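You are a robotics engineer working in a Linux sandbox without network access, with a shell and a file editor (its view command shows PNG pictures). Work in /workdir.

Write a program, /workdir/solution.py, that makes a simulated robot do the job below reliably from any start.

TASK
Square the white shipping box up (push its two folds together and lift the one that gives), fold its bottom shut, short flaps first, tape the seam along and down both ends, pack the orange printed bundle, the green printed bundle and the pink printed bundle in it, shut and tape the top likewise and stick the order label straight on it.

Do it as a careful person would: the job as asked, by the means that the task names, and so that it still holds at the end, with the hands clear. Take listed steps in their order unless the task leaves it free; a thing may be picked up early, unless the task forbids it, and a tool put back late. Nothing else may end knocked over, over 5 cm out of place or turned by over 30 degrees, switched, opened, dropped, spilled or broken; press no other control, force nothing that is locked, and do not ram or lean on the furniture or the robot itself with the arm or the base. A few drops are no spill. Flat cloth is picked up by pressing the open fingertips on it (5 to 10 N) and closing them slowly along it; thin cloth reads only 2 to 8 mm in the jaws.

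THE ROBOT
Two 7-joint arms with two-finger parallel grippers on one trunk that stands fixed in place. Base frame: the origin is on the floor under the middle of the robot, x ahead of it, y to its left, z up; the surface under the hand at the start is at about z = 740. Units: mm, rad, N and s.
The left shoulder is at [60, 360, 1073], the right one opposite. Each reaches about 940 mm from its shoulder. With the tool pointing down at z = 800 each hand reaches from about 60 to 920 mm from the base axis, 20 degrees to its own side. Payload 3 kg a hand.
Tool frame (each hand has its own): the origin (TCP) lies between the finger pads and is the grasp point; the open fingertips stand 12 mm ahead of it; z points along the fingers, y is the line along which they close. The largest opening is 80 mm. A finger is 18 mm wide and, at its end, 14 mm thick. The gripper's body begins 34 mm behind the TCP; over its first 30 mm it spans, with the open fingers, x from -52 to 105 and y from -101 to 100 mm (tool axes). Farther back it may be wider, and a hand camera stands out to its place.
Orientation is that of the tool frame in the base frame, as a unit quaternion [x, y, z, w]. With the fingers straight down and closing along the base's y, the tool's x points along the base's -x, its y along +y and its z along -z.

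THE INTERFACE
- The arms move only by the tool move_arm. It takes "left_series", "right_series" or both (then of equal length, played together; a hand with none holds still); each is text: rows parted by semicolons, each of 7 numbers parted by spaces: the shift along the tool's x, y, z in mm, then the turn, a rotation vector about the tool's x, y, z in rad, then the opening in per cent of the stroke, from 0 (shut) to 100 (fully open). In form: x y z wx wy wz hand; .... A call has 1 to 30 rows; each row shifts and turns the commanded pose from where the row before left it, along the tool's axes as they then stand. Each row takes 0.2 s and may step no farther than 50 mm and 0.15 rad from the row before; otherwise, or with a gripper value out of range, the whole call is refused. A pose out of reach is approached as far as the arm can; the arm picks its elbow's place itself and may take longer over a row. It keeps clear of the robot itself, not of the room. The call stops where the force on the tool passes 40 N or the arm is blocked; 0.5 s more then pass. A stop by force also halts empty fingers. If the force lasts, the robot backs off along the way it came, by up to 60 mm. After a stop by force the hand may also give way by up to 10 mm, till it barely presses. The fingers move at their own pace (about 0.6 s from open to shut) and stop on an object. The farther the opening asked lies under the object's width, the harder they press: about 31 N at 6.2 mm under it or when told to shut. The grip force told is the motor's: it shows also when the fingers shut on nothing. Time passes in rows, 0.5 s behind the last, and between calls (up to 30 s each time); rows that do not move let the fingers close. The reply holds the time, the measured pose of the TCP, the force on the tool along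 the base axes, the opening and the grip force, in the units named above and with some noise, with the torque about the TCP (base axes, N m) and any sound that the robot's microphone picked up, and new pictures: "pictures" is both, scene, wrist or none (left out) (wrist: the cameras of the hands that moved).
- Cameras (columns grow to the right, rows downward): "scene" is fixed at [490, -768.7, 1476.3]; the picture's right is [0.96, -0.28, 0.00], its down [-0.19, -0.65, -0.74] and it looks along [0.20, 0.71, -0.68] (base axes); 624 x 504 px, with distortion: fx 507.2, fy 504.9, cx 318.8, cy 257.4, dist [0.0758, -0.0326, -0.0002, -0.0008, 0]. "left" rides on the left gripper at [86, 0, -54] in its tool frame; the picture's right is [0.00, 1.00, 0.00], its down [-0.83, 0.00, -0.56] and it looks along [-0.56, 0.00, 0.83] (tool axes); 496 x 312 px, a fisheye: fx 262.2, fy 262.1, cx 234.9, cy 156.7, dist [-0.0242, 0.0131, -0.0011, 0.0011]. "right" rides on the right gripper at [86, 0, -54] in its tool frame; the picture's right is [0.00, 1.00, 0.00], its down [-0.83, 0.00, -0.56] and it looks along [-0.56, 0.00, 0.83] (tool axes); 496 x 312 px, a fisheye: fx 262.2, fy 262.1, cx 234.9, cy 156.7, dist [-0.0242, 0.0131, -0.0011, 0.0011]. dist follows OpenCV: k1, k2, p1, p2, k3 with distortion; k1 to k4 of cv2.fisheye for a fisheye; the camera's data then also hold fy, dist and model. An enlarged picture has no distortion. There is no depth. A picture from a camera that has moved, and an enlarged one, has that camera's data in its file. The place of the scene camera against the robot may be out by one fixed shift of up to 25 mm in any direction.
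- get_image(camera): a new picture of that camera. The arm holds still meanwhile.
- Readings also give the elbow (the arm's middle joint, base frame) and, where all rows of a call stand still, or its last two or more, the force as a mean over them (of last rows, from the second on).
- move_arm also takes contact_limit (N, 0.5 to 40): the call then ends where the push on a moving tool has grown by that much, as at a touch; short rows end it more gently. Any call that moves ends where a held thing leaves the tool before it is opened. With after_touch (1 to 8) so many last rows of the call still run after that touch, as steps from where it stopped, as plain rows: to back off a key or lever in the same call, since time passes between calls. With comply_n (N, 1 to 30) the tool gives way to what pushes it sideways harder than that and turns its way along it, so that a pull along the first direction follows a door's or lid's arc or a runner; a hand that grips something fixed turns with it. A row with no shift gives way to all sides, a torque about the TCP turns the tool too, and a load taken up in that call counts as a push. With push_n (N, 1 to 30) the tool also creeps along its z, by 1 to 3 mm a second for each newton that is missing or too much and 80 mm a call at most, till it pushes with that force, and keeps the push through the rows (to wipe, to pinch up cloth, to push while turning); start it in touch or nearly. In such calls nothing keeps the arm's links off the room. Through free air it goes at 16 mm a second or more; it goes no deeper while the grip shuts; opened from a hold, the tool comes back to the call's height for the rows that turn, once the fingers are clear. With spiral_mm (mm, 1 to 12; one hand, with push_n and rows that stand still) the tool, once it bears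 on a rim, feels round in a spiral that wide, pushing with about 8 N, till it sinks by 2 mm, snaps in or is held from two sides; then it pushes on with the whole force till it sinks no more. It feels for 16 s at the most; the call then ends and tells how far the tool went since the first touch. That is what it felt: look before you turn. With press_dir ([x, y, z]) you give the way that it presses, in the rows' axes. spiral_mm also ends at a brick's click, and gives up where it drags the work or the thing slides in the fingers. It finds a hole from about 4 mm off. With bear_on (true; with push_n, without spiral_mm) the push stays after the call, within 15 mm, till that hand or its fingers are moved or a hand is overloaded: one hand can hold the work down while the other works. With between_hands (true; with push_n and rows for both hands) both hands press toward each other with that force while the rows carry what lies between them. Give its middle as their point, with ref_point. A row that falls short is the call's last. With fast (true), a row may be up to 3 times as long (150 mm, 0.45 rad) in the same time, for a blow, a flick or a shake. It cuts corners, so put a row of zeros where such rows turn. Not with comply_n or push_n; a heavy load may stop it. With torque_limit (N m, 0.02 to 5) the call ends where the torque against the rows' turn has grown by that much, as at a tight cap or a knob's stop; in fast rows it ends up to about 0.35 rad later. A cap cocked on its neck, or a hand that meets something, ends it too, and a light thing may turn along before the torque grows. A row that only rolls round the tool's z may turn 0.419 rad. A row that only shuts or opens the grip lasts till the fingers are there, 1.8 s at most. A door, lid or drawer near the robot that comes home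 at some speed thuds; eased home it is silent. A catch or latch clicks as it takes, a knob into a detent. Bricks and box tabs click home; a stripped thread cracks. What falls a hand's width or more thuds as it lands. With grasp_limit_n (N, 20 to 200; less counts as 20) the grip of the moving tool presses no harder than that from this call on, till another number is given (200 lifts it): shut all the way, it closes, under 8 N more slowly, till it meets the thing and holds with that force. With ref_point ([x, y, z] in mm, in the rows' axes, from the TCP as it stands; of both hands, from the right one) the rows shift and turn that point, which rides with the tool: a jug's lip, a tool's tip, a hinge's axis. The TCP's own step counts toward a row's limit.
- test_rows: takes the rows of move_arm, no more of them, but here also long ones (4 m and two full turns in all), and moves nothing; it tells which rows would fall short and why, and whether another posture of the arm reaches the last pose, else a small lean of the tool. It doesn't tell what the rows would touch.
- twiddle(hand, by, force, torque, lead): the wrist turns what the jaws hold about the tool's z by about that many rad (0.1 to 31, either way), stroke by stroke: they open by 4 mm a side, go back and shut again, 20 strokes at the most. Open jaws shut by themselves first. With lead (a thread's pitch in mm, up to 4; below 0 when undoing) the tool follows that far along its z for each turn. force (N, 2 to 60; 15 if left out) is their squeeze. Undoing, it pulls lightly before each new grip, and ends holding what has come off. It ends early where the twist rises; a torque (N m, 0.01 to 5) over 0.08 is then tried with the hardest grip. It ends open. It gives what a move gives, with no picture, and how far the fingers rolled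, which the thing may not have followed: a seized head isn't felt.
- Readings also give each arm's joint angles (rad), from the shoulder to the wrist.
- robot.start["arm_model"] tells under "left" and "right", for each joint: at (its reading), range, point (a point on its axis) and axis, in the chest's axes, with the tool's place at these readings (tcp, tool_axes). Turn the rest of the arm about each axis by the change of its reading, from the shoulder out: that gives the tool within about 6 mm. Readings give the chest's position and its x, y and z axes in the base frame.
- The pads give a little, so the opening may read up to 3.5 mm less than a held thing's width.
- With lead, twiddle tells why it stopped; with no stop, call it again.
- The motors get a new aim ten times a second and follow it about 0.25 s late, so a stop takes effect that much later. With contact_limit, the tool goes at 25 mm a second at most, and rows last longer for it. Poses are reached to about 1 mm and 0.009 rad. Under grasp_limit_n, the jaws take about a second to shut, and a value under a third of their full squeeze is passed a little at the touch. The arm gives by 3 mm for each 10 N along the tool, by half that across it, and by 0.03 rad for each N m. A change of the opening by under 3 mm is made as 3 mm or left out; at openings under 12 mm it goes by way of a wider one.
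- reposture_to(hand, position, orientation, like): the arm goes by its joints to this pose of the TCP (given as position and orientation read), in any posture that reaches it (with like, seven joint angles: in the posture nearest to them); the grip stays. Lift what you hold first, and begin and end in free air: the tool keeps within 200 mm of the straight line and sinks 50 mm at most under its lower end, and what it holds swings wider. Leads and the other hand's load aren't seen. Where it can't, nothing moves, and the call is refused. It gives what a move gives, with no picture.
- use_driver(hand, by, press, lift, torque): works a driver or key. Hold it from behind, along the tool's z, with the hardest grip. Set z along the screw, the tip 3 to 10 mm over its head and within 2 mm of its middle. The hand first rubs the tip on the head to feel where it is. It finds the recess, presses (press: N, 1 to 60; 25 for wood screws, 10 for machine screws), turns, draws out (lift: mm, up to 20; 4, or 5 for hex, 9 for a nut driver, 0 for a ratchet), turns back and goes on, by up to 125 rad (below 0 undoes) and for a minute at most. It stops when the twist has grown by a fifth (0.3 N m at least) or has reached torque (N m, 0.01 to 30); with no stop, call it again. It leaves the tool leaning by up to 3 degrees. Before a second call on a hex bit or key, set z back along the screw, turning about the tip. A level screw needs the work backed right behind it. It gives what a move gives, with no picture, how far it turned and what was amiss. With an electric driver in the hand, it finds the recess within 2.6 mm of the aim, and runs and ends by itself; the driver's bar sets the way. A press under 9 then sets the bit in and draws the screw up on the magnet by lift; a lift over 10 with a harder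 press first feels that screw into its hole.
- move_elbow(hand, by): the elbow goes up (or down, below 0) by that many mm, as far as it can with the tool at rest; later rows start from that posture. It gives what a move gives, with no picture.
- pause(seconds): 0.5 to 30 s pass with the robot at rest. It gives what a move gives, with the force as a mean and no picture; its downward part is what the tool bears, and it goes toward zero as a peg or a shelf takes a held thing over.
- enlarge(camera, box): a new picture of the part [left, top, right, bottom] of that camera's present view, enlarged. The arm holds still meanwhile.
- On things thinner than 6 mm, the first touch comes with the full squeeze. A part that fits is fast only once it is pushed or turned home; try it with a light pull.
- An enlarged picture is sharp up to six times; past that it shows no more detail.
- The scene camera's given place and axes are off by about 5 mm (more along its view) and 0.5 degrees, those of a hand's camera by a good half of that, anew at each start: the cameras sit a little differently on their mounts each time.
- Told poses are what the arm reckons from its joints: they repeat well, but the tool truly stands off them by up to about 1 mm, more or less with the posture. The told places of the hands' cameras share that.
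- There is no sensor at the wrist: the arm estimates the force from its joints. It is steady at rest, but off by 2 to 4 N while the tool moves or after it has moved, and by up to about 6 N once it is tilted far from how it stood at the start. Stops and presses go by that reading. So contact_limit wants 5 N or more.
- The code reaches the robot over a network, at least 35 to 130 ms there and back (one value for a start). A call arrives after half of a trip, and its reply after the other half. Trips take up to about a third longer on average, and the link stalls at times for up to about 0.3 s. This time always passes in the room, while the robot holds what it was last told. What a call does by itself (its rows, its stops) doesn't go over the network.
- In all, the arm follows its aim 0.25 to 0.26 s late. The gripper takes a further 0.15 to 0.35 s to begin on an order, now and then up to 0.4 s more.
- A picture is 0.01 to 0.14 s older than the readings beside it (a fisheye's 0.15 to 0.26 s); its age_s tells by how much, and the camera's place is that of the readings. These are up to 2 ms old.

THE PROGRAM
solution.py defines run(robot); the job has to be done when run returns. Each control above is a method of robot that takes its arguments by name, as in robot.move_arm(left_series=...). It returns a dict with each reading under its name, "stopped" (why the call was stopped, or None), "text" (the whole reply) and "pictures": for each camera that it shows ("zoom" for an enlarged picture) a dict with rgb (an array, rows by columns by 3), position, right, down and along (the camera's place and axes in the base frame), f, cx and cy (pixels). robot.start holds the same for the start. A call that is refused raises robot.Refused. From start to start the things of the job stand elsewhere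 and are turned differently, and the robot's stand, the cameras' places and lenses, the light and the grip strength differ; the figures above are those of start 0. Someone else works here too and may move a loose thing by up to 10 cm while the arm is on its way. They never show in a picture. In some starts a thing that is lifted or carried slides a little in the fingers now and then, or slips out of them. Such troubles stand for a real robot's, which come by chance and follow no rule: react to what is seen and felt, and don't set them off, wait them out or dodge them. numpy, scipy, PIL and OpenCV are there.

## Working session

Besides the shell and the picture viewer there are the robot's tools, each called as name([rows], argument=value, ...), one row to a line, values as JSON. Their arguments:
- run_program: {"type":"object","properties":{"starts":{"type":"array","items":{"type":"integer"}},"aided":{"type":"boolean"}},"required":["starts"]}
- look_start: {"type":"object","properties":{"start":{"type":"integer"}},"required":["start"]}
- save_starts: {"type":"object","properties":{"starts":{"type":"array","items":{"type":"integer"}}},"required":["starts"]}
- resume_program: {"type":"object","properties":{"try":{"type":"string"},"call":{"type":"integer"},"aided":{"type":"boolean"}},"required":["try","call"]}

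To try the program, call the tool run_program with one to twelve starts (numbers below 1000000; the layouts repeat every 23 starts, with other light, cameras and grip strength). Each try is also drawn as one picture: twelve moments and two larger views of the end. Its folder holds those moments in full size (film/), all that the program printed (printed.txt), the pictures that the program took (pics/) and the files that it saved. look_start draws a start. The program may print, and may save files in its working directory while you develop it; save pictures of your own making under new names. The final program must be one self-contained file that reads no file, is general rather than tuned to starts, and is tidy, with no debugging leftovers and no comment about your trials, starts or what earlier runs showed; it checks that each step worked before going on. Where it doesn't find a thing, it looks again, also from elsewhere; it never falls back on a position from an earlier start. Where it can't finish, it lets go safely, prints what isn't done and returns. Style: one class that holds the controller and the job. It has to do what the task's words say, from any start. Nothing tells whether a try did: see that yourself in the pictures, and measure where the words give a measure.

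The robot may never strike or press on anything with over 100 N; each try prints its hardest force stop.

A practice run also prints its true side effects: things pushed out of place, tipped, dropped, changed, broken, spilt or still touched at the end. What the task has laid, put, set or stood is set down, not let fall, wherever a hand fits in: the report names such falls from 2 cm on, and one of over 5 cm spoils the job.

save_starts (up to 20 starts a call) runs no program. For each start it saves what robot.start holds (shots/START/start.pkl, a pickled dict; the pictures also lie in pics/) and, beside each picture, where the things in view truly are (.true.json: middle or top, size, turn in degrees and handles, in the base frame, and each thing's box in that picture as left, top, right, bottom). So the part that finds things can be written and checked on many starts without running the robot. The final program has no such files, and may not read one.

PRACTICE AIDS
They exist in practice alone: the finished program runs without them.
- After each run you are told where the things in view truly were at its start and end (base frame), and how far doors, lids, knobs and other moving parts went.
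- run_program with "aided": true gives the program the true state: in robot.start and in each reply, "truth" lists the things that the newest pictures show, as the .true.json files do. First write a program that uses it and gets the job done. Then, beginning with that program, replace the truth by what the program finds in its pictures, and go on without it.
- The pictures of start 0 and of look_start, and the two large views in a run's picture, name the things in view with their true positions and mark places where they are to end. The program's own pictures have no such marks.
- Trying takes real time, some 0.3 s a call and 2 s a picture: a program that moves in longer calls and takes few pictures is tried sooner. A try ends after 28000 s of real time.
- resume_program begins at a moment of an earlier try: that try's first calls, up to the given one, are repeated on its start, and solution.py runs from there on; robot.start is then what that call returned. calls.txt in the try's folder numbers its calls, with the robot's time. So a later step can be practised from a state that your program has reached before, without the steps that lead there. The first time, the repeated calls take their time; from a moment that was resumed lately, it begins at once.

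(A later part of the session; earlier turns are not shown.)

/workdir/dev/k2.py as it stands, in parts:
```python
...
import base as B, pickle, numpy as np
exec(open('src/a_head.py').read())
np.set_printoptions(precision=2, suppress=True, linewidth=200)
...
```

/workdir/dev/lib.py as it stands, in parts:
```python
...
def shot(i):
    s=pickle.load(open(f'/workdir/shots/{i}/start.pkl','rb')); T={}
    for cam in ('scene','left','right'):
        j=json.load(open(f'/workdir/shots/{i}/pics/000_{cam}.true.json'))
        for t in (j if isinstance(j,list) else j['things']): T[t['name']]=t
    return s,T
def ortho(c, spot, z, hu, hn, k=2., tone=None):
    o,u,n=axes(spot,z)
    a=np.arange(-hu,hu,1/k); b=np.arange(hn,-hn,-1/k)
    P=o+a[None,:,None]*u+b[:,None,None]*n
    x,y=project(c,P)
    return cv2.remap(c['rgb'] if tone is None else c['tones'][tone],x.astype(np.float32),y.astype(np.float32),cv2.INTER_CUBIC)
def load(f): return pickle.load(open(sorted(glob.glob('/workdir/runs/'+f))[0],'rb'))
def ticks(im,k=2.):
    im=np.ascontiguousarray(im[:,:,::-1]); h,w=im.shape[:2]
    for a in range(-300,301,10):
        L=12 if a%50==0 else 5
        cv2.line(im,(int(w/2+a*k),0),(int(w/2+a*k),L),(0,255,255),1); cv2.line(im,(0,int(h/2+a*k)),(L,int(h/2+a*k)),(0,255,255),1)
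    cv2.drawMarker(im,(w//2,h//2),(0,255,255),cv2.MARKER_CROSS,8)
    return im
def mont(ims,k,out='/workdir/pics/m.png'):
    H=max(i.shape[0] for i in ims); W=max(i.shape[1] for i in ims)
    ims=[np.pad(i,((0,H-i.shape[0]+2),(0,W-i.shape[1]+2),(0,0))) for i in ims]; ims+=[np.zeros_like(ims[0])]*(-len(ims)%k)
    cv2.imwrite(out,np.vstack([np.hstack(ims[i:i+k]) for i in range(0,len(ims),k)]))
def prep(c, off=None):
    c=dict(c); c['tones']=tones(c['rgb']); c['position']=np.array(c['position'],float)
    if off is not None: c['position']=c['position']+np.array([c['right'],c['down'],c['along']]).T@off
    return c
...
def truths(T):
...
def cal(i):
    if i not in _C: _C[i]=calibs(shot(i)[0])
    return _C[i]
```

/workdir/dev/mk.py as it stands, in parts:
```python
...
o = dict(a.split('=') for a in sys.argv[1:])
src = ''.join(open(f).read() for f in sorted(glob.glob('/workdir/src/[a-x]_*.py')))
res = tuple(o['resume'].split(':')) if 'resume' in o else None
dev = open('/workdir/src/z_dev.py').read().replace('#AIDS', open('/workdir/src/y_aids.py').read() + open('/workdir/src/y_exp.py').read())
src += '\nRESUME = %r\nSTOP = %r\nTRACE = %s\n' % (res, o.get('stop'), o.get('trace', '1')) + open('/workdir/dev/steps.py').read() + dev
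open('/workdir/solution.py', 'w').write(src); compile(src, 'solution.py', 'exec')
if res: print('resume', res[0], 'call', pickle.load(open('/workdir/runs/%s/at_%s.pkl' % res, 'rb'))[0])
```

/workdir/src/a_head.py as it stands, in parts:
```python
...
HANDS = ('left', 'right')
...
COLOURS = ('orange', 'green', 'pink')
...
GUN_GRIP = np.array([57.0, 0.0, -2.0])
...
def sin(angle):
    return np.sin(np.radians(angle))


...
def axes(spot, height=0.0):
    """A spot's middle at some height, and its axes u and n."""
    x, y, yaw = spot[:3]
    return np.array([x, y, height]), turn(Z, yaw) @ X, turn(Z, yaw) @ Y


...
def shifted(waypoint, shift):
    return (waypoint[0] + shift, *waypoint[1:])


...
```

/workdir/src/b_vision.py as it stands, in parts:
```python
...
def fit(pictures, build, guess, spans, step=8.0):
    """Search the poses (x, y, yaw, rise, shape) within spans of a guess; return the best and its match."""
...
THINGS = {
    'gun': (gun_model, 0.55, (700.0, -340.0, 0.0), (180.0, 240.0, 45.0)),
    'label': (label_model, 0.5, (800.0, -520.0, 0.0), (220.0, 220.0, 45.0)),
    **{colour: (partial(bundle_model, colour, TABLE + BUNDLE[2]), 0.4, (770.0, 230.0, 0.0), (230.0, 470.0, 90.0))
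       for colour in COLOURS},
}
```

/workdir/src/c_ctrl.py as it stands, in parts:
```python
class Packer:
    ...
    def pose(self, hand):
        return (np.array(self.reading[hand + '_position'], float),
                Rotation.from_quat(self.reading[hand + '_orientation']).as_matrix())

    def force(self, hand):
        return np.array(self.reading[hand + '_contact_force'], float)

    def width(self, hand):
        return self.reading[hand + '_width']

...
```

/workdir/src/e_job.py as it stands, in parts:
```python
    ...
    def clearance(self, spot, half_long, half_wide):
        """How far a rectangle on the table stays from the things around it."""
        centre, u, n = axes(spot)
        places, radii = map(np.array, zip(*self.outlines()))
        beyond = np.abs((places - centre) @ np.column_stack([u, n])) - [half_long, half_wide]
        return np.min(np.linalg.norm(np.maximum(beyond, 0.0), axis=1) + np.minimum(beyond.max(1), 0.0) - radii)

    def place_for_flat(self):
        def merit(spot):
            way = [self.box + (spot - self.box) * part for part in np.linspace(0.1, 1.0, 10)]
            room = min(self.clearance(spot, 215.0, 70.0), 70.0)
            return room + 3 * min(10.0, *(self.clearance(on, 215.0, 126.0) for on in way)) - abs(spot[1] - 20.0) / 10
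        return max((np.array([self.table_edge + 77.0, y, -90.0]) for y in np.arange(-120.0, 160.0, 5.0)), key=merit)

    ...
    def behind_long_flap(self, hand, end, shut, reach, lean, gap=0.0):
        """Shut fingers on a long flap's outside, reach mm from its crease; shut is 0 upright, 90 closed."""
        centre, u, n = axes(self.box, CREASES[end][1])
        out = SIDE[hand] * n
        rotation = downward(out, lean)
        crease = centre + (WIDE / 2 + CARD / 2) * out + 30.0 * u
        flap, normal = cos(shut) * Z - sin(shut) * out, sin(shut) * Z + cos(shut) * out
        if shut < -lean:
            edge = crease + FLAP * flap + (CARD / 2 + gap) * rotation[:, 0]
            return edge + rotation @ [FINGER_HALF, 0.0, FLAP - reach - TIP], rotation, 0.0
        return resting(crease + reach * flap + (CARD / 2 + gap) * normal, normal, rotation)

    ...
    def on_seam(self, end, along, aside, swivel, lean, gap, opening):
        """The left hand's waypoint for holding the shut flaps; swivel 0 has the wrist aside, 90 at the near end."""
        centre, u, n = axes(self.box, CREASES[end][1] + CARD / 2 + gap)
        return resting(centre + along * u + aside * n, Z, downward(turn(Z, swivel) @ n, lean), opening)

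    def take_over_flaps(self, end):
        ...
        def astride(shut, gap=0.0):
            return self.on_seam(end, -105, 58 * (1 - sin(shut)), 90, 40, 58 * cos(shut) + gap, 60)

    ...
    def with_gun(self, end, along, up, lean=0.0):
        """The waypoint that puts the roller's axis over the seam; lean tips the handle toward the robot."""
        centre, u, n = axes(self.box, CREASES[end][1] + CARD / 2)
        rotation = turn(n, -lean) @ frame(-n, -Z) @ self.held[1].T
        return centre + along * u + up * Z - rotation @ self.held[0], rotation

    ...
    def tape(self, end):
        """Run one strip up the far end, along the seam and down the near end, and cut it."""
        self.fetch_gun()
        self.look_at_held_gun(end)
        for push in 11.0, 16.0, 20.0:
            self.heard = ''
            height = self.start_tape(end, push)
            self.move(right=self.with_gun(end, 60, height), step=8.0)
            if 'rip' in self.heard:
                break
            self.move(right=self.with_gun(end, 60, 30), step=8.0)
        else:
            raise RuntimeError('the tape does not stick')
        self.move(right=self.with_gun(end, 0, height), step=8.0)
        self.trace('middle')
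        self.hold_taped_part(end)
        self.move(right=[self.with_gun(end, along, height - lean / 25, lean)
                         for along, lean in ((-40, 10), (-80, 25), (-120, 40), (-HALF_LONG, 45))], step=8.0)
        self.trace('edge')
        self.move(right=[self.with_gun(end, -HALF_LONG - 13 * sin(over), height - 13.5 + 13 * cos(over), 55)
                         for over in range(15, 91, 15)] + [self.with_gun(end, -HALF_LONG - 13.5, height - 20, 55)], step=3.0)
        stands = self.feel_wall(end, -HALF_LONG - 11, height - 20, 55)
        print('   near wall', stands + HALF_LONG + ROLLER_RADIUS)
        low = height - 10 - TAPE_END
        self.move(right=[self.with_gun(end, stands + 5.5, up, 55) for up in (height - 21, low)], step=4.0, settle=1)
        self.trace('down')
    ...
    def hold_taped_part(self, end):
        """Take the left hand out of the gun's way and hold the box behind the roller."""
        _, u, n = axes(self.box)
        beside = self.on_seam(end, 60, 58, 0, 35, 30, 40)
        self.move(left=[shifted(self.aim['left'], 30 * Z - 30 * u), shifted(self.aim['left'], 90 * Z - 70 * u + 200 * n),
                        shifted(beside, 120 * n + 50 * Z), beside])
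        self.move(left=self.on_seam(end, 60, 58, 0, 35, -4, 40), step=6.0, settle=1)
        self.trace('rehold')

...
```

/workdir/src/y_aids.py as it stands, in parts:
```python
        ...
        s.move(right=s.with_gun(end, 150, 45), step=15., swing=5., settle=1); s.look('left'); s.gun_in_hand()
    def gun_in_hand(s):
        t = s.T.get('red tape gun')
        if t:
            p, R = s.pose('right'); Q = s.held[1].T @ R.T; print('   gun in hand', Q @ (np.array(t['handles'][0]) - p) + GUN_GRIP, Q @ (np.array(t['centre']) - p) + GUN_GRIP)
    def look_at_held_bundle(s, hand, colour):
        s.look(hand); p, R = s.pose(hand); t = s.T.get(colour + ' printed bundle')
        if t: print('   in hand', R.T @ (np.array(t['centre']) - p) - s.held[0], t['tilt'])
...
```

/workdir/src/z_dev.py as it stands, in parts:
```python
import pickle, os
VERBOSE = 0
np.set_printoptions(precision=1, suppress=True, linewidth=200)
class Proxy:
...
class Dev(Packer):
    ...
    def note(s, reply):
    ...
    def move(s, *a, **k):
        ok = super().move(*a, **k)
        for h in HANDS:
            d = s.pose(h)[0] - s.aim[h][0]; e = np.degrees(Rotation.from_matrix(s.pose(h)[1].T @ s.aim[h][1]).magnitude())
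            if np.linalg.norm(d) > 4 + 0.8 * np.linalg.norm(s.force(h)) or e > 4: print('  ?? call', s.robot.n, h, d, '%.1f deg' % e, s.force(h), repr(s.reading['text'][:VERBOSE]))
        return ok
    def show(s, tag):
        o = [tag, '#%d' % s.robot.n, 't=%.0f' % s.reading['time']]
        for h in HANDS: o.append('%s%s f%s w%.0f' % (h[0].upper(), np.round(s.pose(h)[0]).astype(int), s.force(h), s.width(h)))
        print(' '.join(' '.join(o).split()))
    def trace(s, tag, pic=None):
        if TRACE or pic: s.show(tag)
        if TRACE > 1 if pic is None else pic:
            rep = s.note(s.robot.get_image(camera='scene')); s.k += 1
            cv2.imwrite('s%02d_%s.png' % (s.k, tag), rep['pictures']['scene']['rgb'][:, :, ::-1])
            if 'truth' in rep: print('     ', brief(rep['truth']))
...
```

```bash
cd /workdir; cat > dev/ed.py <<'E'
def sub(f, a, b, n=1):
    f='/workdir/src/'+{'a':'a_head.py','b':'b_vision.py','c':'c_ctrl.py','d':'d_look.py','e':'e_job.py','y':'y_aids.py','z':'z_dev.py'}.get(f,f)
    s=open(f).read(); assert s.count(a)>=1, (f,a); assert n==0 or s.count(a)==1, ('many',f,a); open(f,'w').write(s.replace(a,b))
def cut(f, a, b, new):
    f='/workdir/src/'+{'a':'a_head.py','b':'b_vision.py','c':'c_ctrl.py','d':'d_look.py','e':'e_job.py','y':'y_aids.py','z':'z_dev.py'}.get(f,f)
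    s=open(f).read(); assert s.count(a)==1,(a,s.count(a)); i=s.index(a); j=s.index(b,i+1) if b else len(s); open(f,'w').write(s[:i]+new+s[j:])
E
cd dev; python3 - <<'E'
from ed import *
sub('e',"self.on_seam(end, -105, 58 * (1 - sin(shut)), 90, 40, 58","self.on_seam(end, -112, 58 * (1 - sin(shut)), 90, 8, 58")
sub('e',"* out + 30.0 * u","* out + 45.0 * u")
sub('e',"""            self.move(right=self.with_gun(end, 60, height), step=8.0)
            if 'rip' in self.heard:
                break
            self.move(right=self.with_gun(end, 60, 30), step=8.0)
""","""            self.move(right=self.with_gun(end, 75, height, -6), step=8.0, swing=2.0)
            if 'rip' in self.heard:
                break
            self.move(right=self.with_gun(end, 75, 30, -6), step=8.0)
""")
sub('e',"""        self.move(right=self.with_gun(end, 0, height), step=8.0)
        self.trace('middle')""","""        self.trace('middle')""")
sub('e',"for along, lean in ((-40, 10),","for along, lean in ((0, 0), (-40, 10),")
sub('e',"""[shifted(self.aim['left'], 30 * Z - 30 * u), shifted(self.aim['left'], 90 * Z - 70 * u + 200 * n),
                        shifted(beside, 120 * n + 50 * Z), beside])""","""[shifted(self.aim['left'], 30 * Z), shifted(self.aim['left'], 60 * Z + 200 * n),
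                        shifted(beside, 140 * n + 40 * Z), beside])""")
sub('e',"self.on_seam(end, 60, 58, 0, 35, -4, 40)","self.on_seam(end, 60, 58, 0, 35, -7, 40)")
sub('e',"np.arange(-120.0, 160.0, 5.0)","np.arange(-180.0, 160.0, 5.0)")
sub('z',"""        return ok
""","""        if GUNLOG and s.held is not None and s.width('right') > 15 and s.width('right') < 30:
            s.T = {}; s.note(s.robot.get_image(camera='scene')); s.gun_in_hand(True)
        return ok
""")
sub('z',"VERBOSE = 0\n","VERBOSE = 0\n")
sub('z',"s.force(h), s.width(h)))","s.force(h), s.width(h)) + ' j%.1f,%.1f,%.1f' % tuple(s.reading[h + '_joint angles'][4:]))")
cut('y',"    def gun_in_hand(s)","    def look_at_held_bundle","""    last = np.zeros(6)
    def gun_in_hand(s, changes=False):
        t = s.T.get('red tape gun')
        if t:
            p, R = s.pose('right'); Q = s.held[1].T @ R.T; now = np.r_[Q @ (np.array(t['handles'][0]) - p) + GUN_GRIP, Q @ (np.array(t['centre']) - p) + GUN_GRIP - [93, 18, 0]]
            if not changes or np.abs(now - s.last).max() > 2.5: s.last = now; print('   gun in hand #%d t%.0f' % (s.robot.n, s.reading['time']), now.round().astype(int), 'g%.0f' % s.reading['right_gripper_force'], s.reading['right_ft_torque'], s.force('right'), p.astype(int))
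""")
s=open('mk.py').read().replace("TRACE = %s\\n' % (res, o.get('stop'), o.get('trace', '1'))","TRACE = %s\\nGUNLOG = %s\\n' % (res, o.get('stop'), o.get('trace', '0'), o.get('gunlog', '0'))"); open('mk.py','w').write(s)
E
cd ..; python3 dev/mk.py trace=1 gunlog=1 resume=062_start0:long stop=flip
```

```text
resume 062_start0 call 68
```

resume_program(try="062_start0", call=68, aided=true)

```text
start 0: the program ran to its end; ended at 389 s after 91 calls; force stops 0; side effects: none; picture: runs/063_start0/film.png
truly, at the start (base frame, mm): white shipping box middle [703.0, 70.0, 742.0], turned -90.0 degrees; orange printed bundle middle [728.0, 265.0, 754.0], turned 1.0 degrees; white shipping box inside top [663.0, 70.0, 823.0], turned -90.0 degrees; green printed bundle middle [734.0, 340.0, 754.0], turned -1.0 degrees; pink printed bundle middle [692.0, 502.0, 754.0], turned 147.0 degrees; order label middle [773.0, -465.0, 815.0], turned -90.0 degrees; white shipping box right bottom flap middle [621.0, -145.0, 745.0], turned to -0.0 degrees (shut 90.0, open 0.0); white shipping box right wall middle [703.0, -145.0, 745.0], turned to 2.0 degrees (shut 90.0, open 0.0); red tape gun middle [742.0, -326.0, 769.0], turned 2.0 degrees; white shipping box back bottom flap middle [617.0, -90.0, 751.0], turned to 0.0 degrees (shut 90.0, open 0.0); white shipping box back wall middle [703.0, -90.0, 751.0], turned to 178.0 degrees (shut 90.0, open 0.0); white shipping box right top flap middle [785.0, -145.0, 745.0], turned to -0.0 degrees (shut 90.0, open 0.0); white shipping box back top flap middle [789.0, -90.0, 751.0], turned to 0.0 degrees (shut 90.0, open 0.0); white shipping box left bottom flap middle [621.0, 125.0, 748.0], turned to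 0.0 degrees (shut 90.0, open 0.0); label feeder middle [799.0, -465.0, 777.0], turned -90.0 degrees; white shipping box left wall middle [703.0, 125.0, 748.0], turned to 2.0 degrees (shut 90.0, open 0.0)
truly, at the end (base frame, mm): white shipping box middle [633.0, -136.0, 866.0], turned -19.0 degrees; orange printed bundle middle [728.0, 265.0, 754.0], turned 1.0 degrees; white shipping box inside top [660.0, -58.0, 906.0], turned -19.0 degrees; green printed bundle middle [734.0, 340.0, 754.0], turned -1.0 degrees; pink printed bundle middle [692.0, 502.0, 754.0], turned 147.0 degrees; order label middle [773.0, -465.0, 815.0], turned -90.0 degrees; white shipping box back bottom flap middle [675.0, -20.0, 912.0], turned to 90.4 degrees (shut 90.0, open 0.0); white shipping box front bottom flap middle [647.0, -97.0, 912.0], turned to 90.4 degrees (shut 90.0, open 0.0); white shipping box left bottom flap middle [570.0, -27.0, 906.0], turned to 93.4 degrees (shut 90.0, open 0.0); white shipping box right bottom flap middle [752.0, -89.0, 907.0], turned to 92.3 degrees (shut 90.0, open 0.0); white shipping box back wall middle [689.0, 19.0, 866.0], turned to 90.8 degrees (shut 90.0, open 0.0); white shipping box left wall middle [532.0, -14.0, 866.0], turned to 89.2 degrees (shut 90.0, open 0.0); white shipping box right wall middle [790.0, -103.0, 866.0], turned to 89.2 degrees (shut 90.0, open 0.0); white shipping box back top flap middle [689.0, 18.0, 780.0], turned to 0.3 degrees (shut 90.0, open 0.0); white shipping box front top flap middle [634.0, -135.0, 780.0], turned to 1.2 degrees (shut 90.0, open 0.0); white shipping box left top flap middle [532.0, -14.0, 784.0], turned to 0.0 degrees (shut 90.0, open 0.0)
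truly, parts that move: white shipping box right bottom flap turns from 90 (shut) to 0 (open) degrees: -0 at the start, -0 to 151.5 on the way, 92.3 at the end; white shipping box right wall turns from 90 (shut) to 0 (open) degrees: 2 at the start, 2 to 135 on the way, 89.2 at the end; white shipping box back bottom flap turns from 90 (shut) to 0 (open) degrees: 0 at the start, -0.1 to 90.4 on the way, 90.4 at the end; white shipping box back wall turns from 90 (shut) to 0 (open) degrees: 178 at the start, 45 to 178 on the way, 90.8 at the end; white shipping box right top flap turns from 90 (shut) to 0 (open) degrees: -0 at the start, -0 to -0 on the way, -0 at the end; white shipping box back top flap turns from 90 (shut) to 0 (open) degrees: 0 at the start, -0.4 to 0.7 on the way, 0.3 at the end; white shipping box left bottom flap turns from 90 (shut) to 0 (open) degrees: 0 at the start, 0 to 153.7 on the way, 93.4 at the end; white shipping box left wall turns from 90 (shut) to 0 (open) degrees: 2 at the start, 2 to 135 on the way, 89.2 at the end
== long 68
closed #71 t=209 L[715 -40 931] f[-2.7 -4.3 6.5] w0 j0.2,1.0,-1.6 R[ 690 -107 932] f[1.3 3.7 7.6] w0 j0.4,0.5,-1.3
let up #74 t=244 L[ 734 19 1036] f[-1.2 -0.2 -2.2] w0 j0.2,1.3,-1.6 R[ 690 -108 928] f[-0.3 0.7 7.9] w0 j0.4,0.5,-1.3
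astride #76 t=254 L[553 -20 927] f[-2.2 2.5 13.7] w48 j-0.1,0.6,0.4 R[ 690 -108 928] f[-0.7 -0.8 7.8] w0 j0.4,0.5,-1.3
held #77 t=255 L[553 -21 927] f[-1.9 2.1 13.1] w48 j-0.1,0.6,0.4 R[ 689 -110 982] f[-0.8 0.5 -1.6] w0 j0.4,0.6,-1.2
== tape1 77
   gun v10 1.00 [ 649. -348.    3.] 
at gun #82 t=264 L[553 -21 927] f[-1.5 1.8 13.3] w48 j-0.1,0.6,0.4 R[ 707 -347 774] f[-2.7 -1.2 13.1] w56 j0.0,0.2,-0.0
   gun in hand #86 t279 [-1  0 -7 -1 -1 -8] g31 [0.41, -0.38, -0.31] [-2.3 -1.  -8.5] [ 767 -198 1149]
   gun in hand #89 t282 [-1  0 -7  0 -1 -9] g31 [0.1, -0.38, -0.54] [-3.4 -0.5 -7.6] [ 832 -116 1136]
   far wall -0.11160113355552426 -20
wall #99 t=290 L[553 -21 927] f[-2.5 2.1 14.4] w48 j-0.1,0.6,0.4 R[ 880 -135 1013] f[ 3.4 -2.7 -8.3] w22 j1.4,1.1,1.5
wall top rip #101 t=294 L[553 -21 927] f[-1.8 2.1 13.5] w48 j-0.1,0.6,0.4 R[ 883 -135 1065] f[-0.7 -1.3 -7.7] w22 j1.4,1.1,1.6
   top 7.600000000000004 8.899999999999999
middle #120 t=312 L[553 -21 927] f[-0.5 1.1 12.8] w48 j-0.1,0.6,0.4 R[ 780 -98 1098] f[-1. -0.7 0. ] w22 j1.6,1.0,1.2
rehold #124 t=319 L[738 -17 929] f[-5. 2.7 13.3] w32 j0.3,1.1,-1.7 R[ 779 -98 1098] f[-1.4 -2. 0.2] w22 j1.6,1.0,1.2
edge #127 t=330 L[738 -17 929] f[-4.7 2.7 13.6] w32 j0.3,1.1,-1.7 R[ 432 27 1071] f[-6.1 1. -5.2] w22 j2.6,0.8,-0.3
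   near wall 0.9689009393176775
down #135 t=341 L[739 -17 929] f[-1.7 0.6 12.6] w32 j0.3,1.1,-1.7 R[404 38 985] f[-6.1 -0.1 -8.8] w22 j2.8,1.0,-0.8
   cut at 40
   gun in hand #152 t377 [ -1   0  -3   0   0 -11] g30 [0.17, -0.08, -0.07] [ 0.7 -1.3 -2. ] [ 704 -344  788]
   gun in hand #154 t378 [ 0  0 -6  0  0 -9] g32 [-0.56, -0.32, -0.15] [-2.8 -1.9 10.8] [ 704 -343  775]
  ?? call 155 right [-0.6  1.6  8.4] 1.7 deg [-1.6 -0.3 -0.9] ''
   bottom shut v12 0.87 [662.7 -57.5 -19.1] d[3 0 1] c914  
== flip 159 r(0.05, 'j5', 134)
```

```bash
cd /workdir/dev; cat > t12.py <<'E'
from lib import *
ims=[]
for r,g in (('062_start0',[649,-348,2.5]),('062_start4',[710,-244,-3])):
    d=load(r+'/v10*'); c=d['pictures']['right']; o,u,n=axes(g); print(d['truth'].get('red tape gun'))
    for z in (745,762,784): ims.append(ticks(ortho(c,[*(o+90*u)[:2],g[2]],z,100,70,3.),3.))
mont(ims,3)
E
python3 t12.py; python3 -c "
import cv2,glob
f=sorted(glob.glob('/workdir/runs/063_start0/pics/*scene.png'))
print(len(f),f[:3])
ims=[cv2.resize(cv2.imread(g)[200:420,220:480],None,fx=2.4,fy=2.4,interpolation=cv2.INTER_CUBIC) for g in (f[0],f[-1])]
import numpy as np
m=cv2.imread('/workdir/pics/m.png'); a=np.hstack(ims); a=np.pad(a,((0,0),(0,m.shape[1]-a.shape[1]),(0,0))); cv2.imwrite('/workdir/pics/m.png',np.vstack([m,a]))"
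```

```text
None
None
32 ['/workdir/runs/063_start0/pics/108_scene.png', '/workdir/runs/063_start0/pics/110_scene.png', '/workdir/runs/063_start0/pics/113_scene.png']
```

View /workdir/pics/m.png

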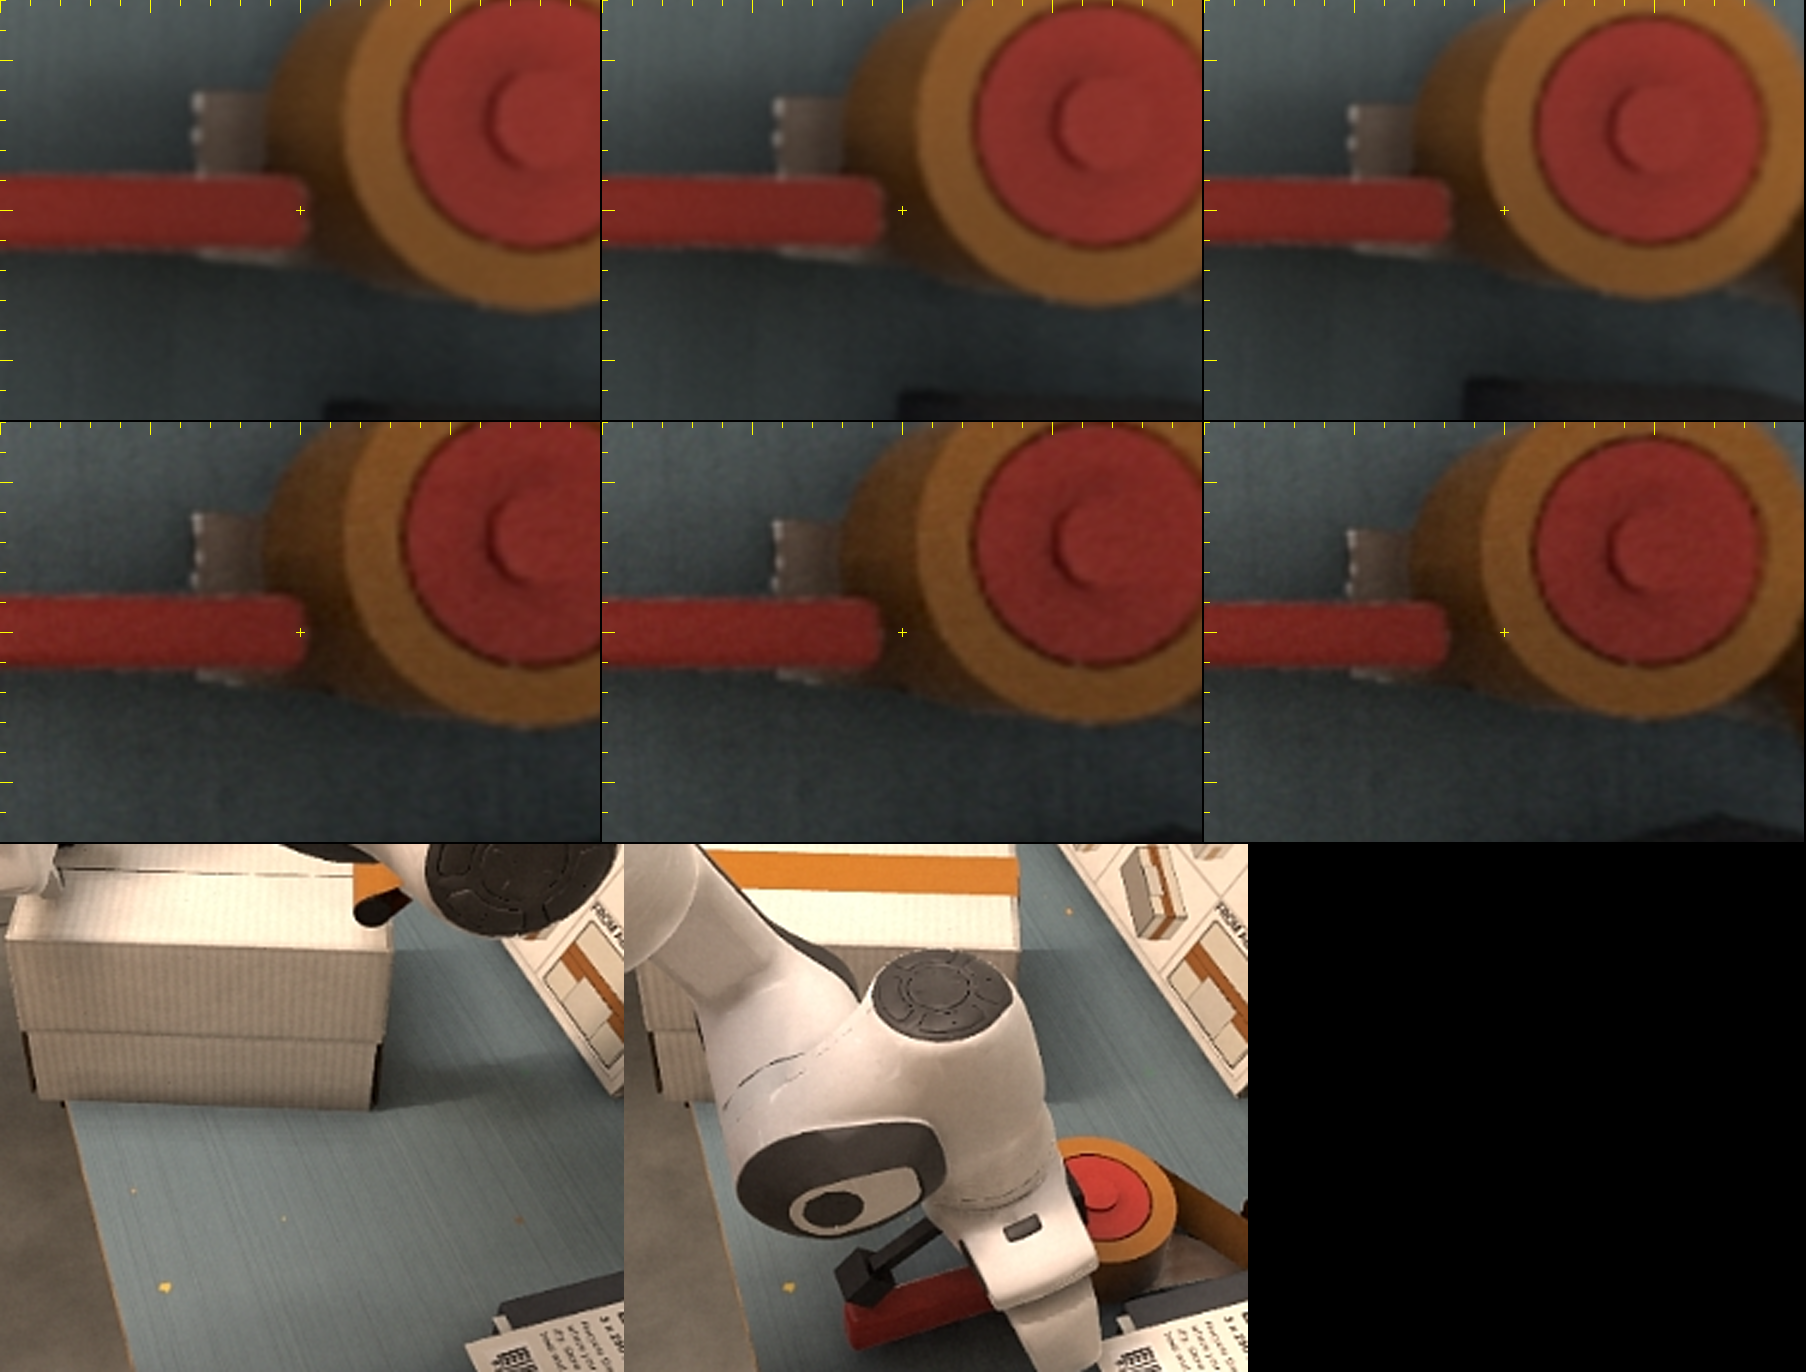

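```bash
cd /workdir/dev; cat > t13.py <<'E'
from lib import *
import os
class P(Packer):
    def __init__(s): pass
L={}
for i in range(20):
    s,T=shot(i); pics=[prep(s['pictures'][h],cal(i)[h][0]) for h in HANDS]; tt=truths(T)
    e=fit(pics,table_model,[550,0,0,0,0],[90,0,0,0,0])[0][0]
    L[i]=dict(things={k:v for k,v in tt.items() if k!='flat'},box=tt['flat'],edge=e)
    if i==0: print(T['label feeder'])
    if len(tt)<6: print(i,'missing',tt.keys())
pickle.dump(L,open('layouts.pkl','wb'))
E
python3 t13.py; cat > t14.py <<'E'
from lib import *
L=pickle.load(open('layouts.pkl','rb'))
class P(Packer):
    def __init__(s): pass
for i,l in L.items():
    p=P(); p.things=l['things']; p.box=l['box']; p.table_edge=l['edge']; g=p.place_for_flat()
    beside = [p.things[c][1] for c in COLOURS if c in p.things and p.things[c][1] > p.box[1] + 100.0]
    st=np.array([p.table_edge + 127.0, (p.things['gun'][1] + min(beside + [400.0]) - 29.0) / 2, -20.0])
    c,u,n=axes(p.things['gun']); lc=axes(p.things['label'])[0]-c
    print(i,'edge %.0f'%l['edge'],'flat',p.box.round(),'->',g[1],'room %.0f %.0f'%(p.clearance(g,215,70),p.clearance(g,215,126)),'st',st[:2].round(),'%.0f'%p.clearance(st,138,83),'gun',p.things['gun'],'label rel %.0f %.0f %.0f'%(lc@u,lc@n,p.things['label'][2]-p.things['gun'][2]))
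E
python3 t14.py
```

```text
{'name': 'label feeder', 'centre': [799.0, -465.0, 777.0], 'size': [120.0, 118.0, 75.0], 'yaw': -90.0, 'tilt': 0, 'foot_top_z': [740.0, 815.0], 'box': [55, 122, 139, 198]}
1 missing dict_keys(['orange', 'green', 'pink', 'label', 'flat'])
4 missing dict_keys(['orange', 'green', 'pink', 'label', 'flat'])
7 missing dict_keys(['orange', 'green', 'pink', 'label', 'flat'])
16 missing dict_keys(['orange', 'green', 'pink', 'label', 'flat'])
17 missing dict_keys(['orange', 'green', 'pink', 'label', 'flat'])
18 missing dict_keys(['orange', 'green', 'pink', 'label', 'flat'])
0 edge 528 flat [703. -10. -90.] -> -40.0 room 63 20 st [655. -56.] 78 gun [ 649. -347.    2.] label rel 120 -122 -2Traceback (most recent call last):
  File "/workdir/dev/t14.py", line 8, in <module>
    st=np.array([p.table_edge + 127.0, (p.things['gun'][1] + min(beside + [400.0]) - 29.0) / 2, -20.0])
                                        ~~~~~~~~^^^^^^^
KeyError: 'gun'
```

```bash
cd /workdir/dev; python3 - <<'E'
from lib import *
L=pickle.load(open('layouts.pkl','rb'))
for i in (1,4,7,16,17,18):
    s,T=shot(i); pics=[prep(s['pictures'][h],cal(i)[h][0]) for h in HANDS]
    m,_,mid,sp=THINGS['gun']; p,q=fit(pics,m,[*mid,0,0],[*sp,0,0]); L[i]['things']['gun']=p[:3]; print(i,round(q,2),end='; ')
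pickle.dump(L,open('layouts.pkl','wb'))
E
python3 t14.py
```

```text
1 0.68; 4 0.63; 7 0.47; 16 0.84; 17 0.58; 18 0.65; 0 edge 528 flat [703. -10. -90.] -> -40.0 room 63 20 st [655. -56.] 78 gun [ 649. -347.    2.] label rel 120 -122 -2
1 edge 528 flat [ 646. -153.  -96.] -> -150.0 room 47 47 st [ 655. -155.] 84 gun [ 699.4  -426.4    -0.91] label rel 14 -162 -9
2 edge 525 flat [721. -17. -93.] -> -20.0 room 41 26 st [652. -54.] 61 gun [ 660. -332.    5.] label rel 121 -183 10
3 edge 529 flat [674. -31. -89.] -> -65.0 room 67 25 st [656. -65.] 17 gun [ 648. -372.   -1.] label rel 46 -182 24
4 edge 528 flat [665.  49. -94.] -> 50.0 room 67 67 st [655.  40.] 107 gun [ 708.4  -247.6    -2.49] label rel 131 -145 14
5 edge 577 flat [703. -54. -74.] -> -50.0 room 61 28 st [704. -96.] 67 gun [ 680. -378.    2.] label rel 189 -170 -22
6 edge 575 flat [753. -10. -90.] -> -40.0 room 64 22 st [702. -56.] 79 gun [ 699. -347.    2.] label rel 120 -122 -2
7 edge 575 flat [672.  34. -86.] -> 20.0 room 42 8 st [702. -10.] 41 gun [ 713.6  -290.2    15.01] label rel 142 -179 -17
8 edge 527 flat [703. -10. -90.] -> -10.0 room 25 7 st [654. -40.] 53 gun [ 638. -303.    0.] label rel 57 -179 -5
9 edge 527 flat [703. -10. -90.] -> -40.0 room 64 20 st [654. -56.] 78 gun [ 649. -347.    2.] label rel 120 -122 -2
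10 edge 527 flat [716.  65. -99.] -> 25.0 room 68 38 st [654.  24.] 85 gun [ 687. -270.    5.] label rel 56 -147 4
11 edge 529 flat [740.  10. -87.] -> -15.0 room 42 20 st [656. -31.] 78 gun [ 646. -304.   -6.] label rel 103 -171 -6
12 edge 577 flat [716. -78. -77.] -> -65.0 room 36 2 st [ 704. -104.] 45 gun [ 680. -369.    4.] label rel 23 -171 -12
13 edge 527 flat [703. -60. -90.] -> -90.0 room 64 20 st [ 654. -106.] 78 gun [ 649. -397.    2.] label rel 120 -122 -2
14 edge 577 flat [753. -60. -90.] -> -85.0 room 66 24 st [704. -92.] 91 gun [ 699. -397.    2.] label rel 120 -122 -2
15 edge 527 flat [703. -60. -90.] -> -90.0 room 64 20 st [ 654. -106.] 78 gun [ 649. -397.    2.] label rel 120 -122 -2
16 edge 577 flat [ 693. -110.  -90.] -> -150.0 room 61 61 st [ 704. -158.] 136 gun [ 799.   -445.4    -4.39] label rel -18 -171 24
17 edge 575 flat [687. -82. -85.] -> -75.0 room 39 15 st [ 702. -118.] 52 gun [ 693.4  -409.     12.69] label rel 58 -159 -8
18 edge 577 flat [717.  25. -87.] -> 30.0 room 44 7 st [704.  -8.] 52 gun [ 684.6  -302.     13.51] label rel 159 -185 -36
19 edge 576 flat [691. -86. -83.] -> -75.0 room 39 25 st [703. -85.] 81 gun [ 707. -351.   -9.] label rel 59 -180 18
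```

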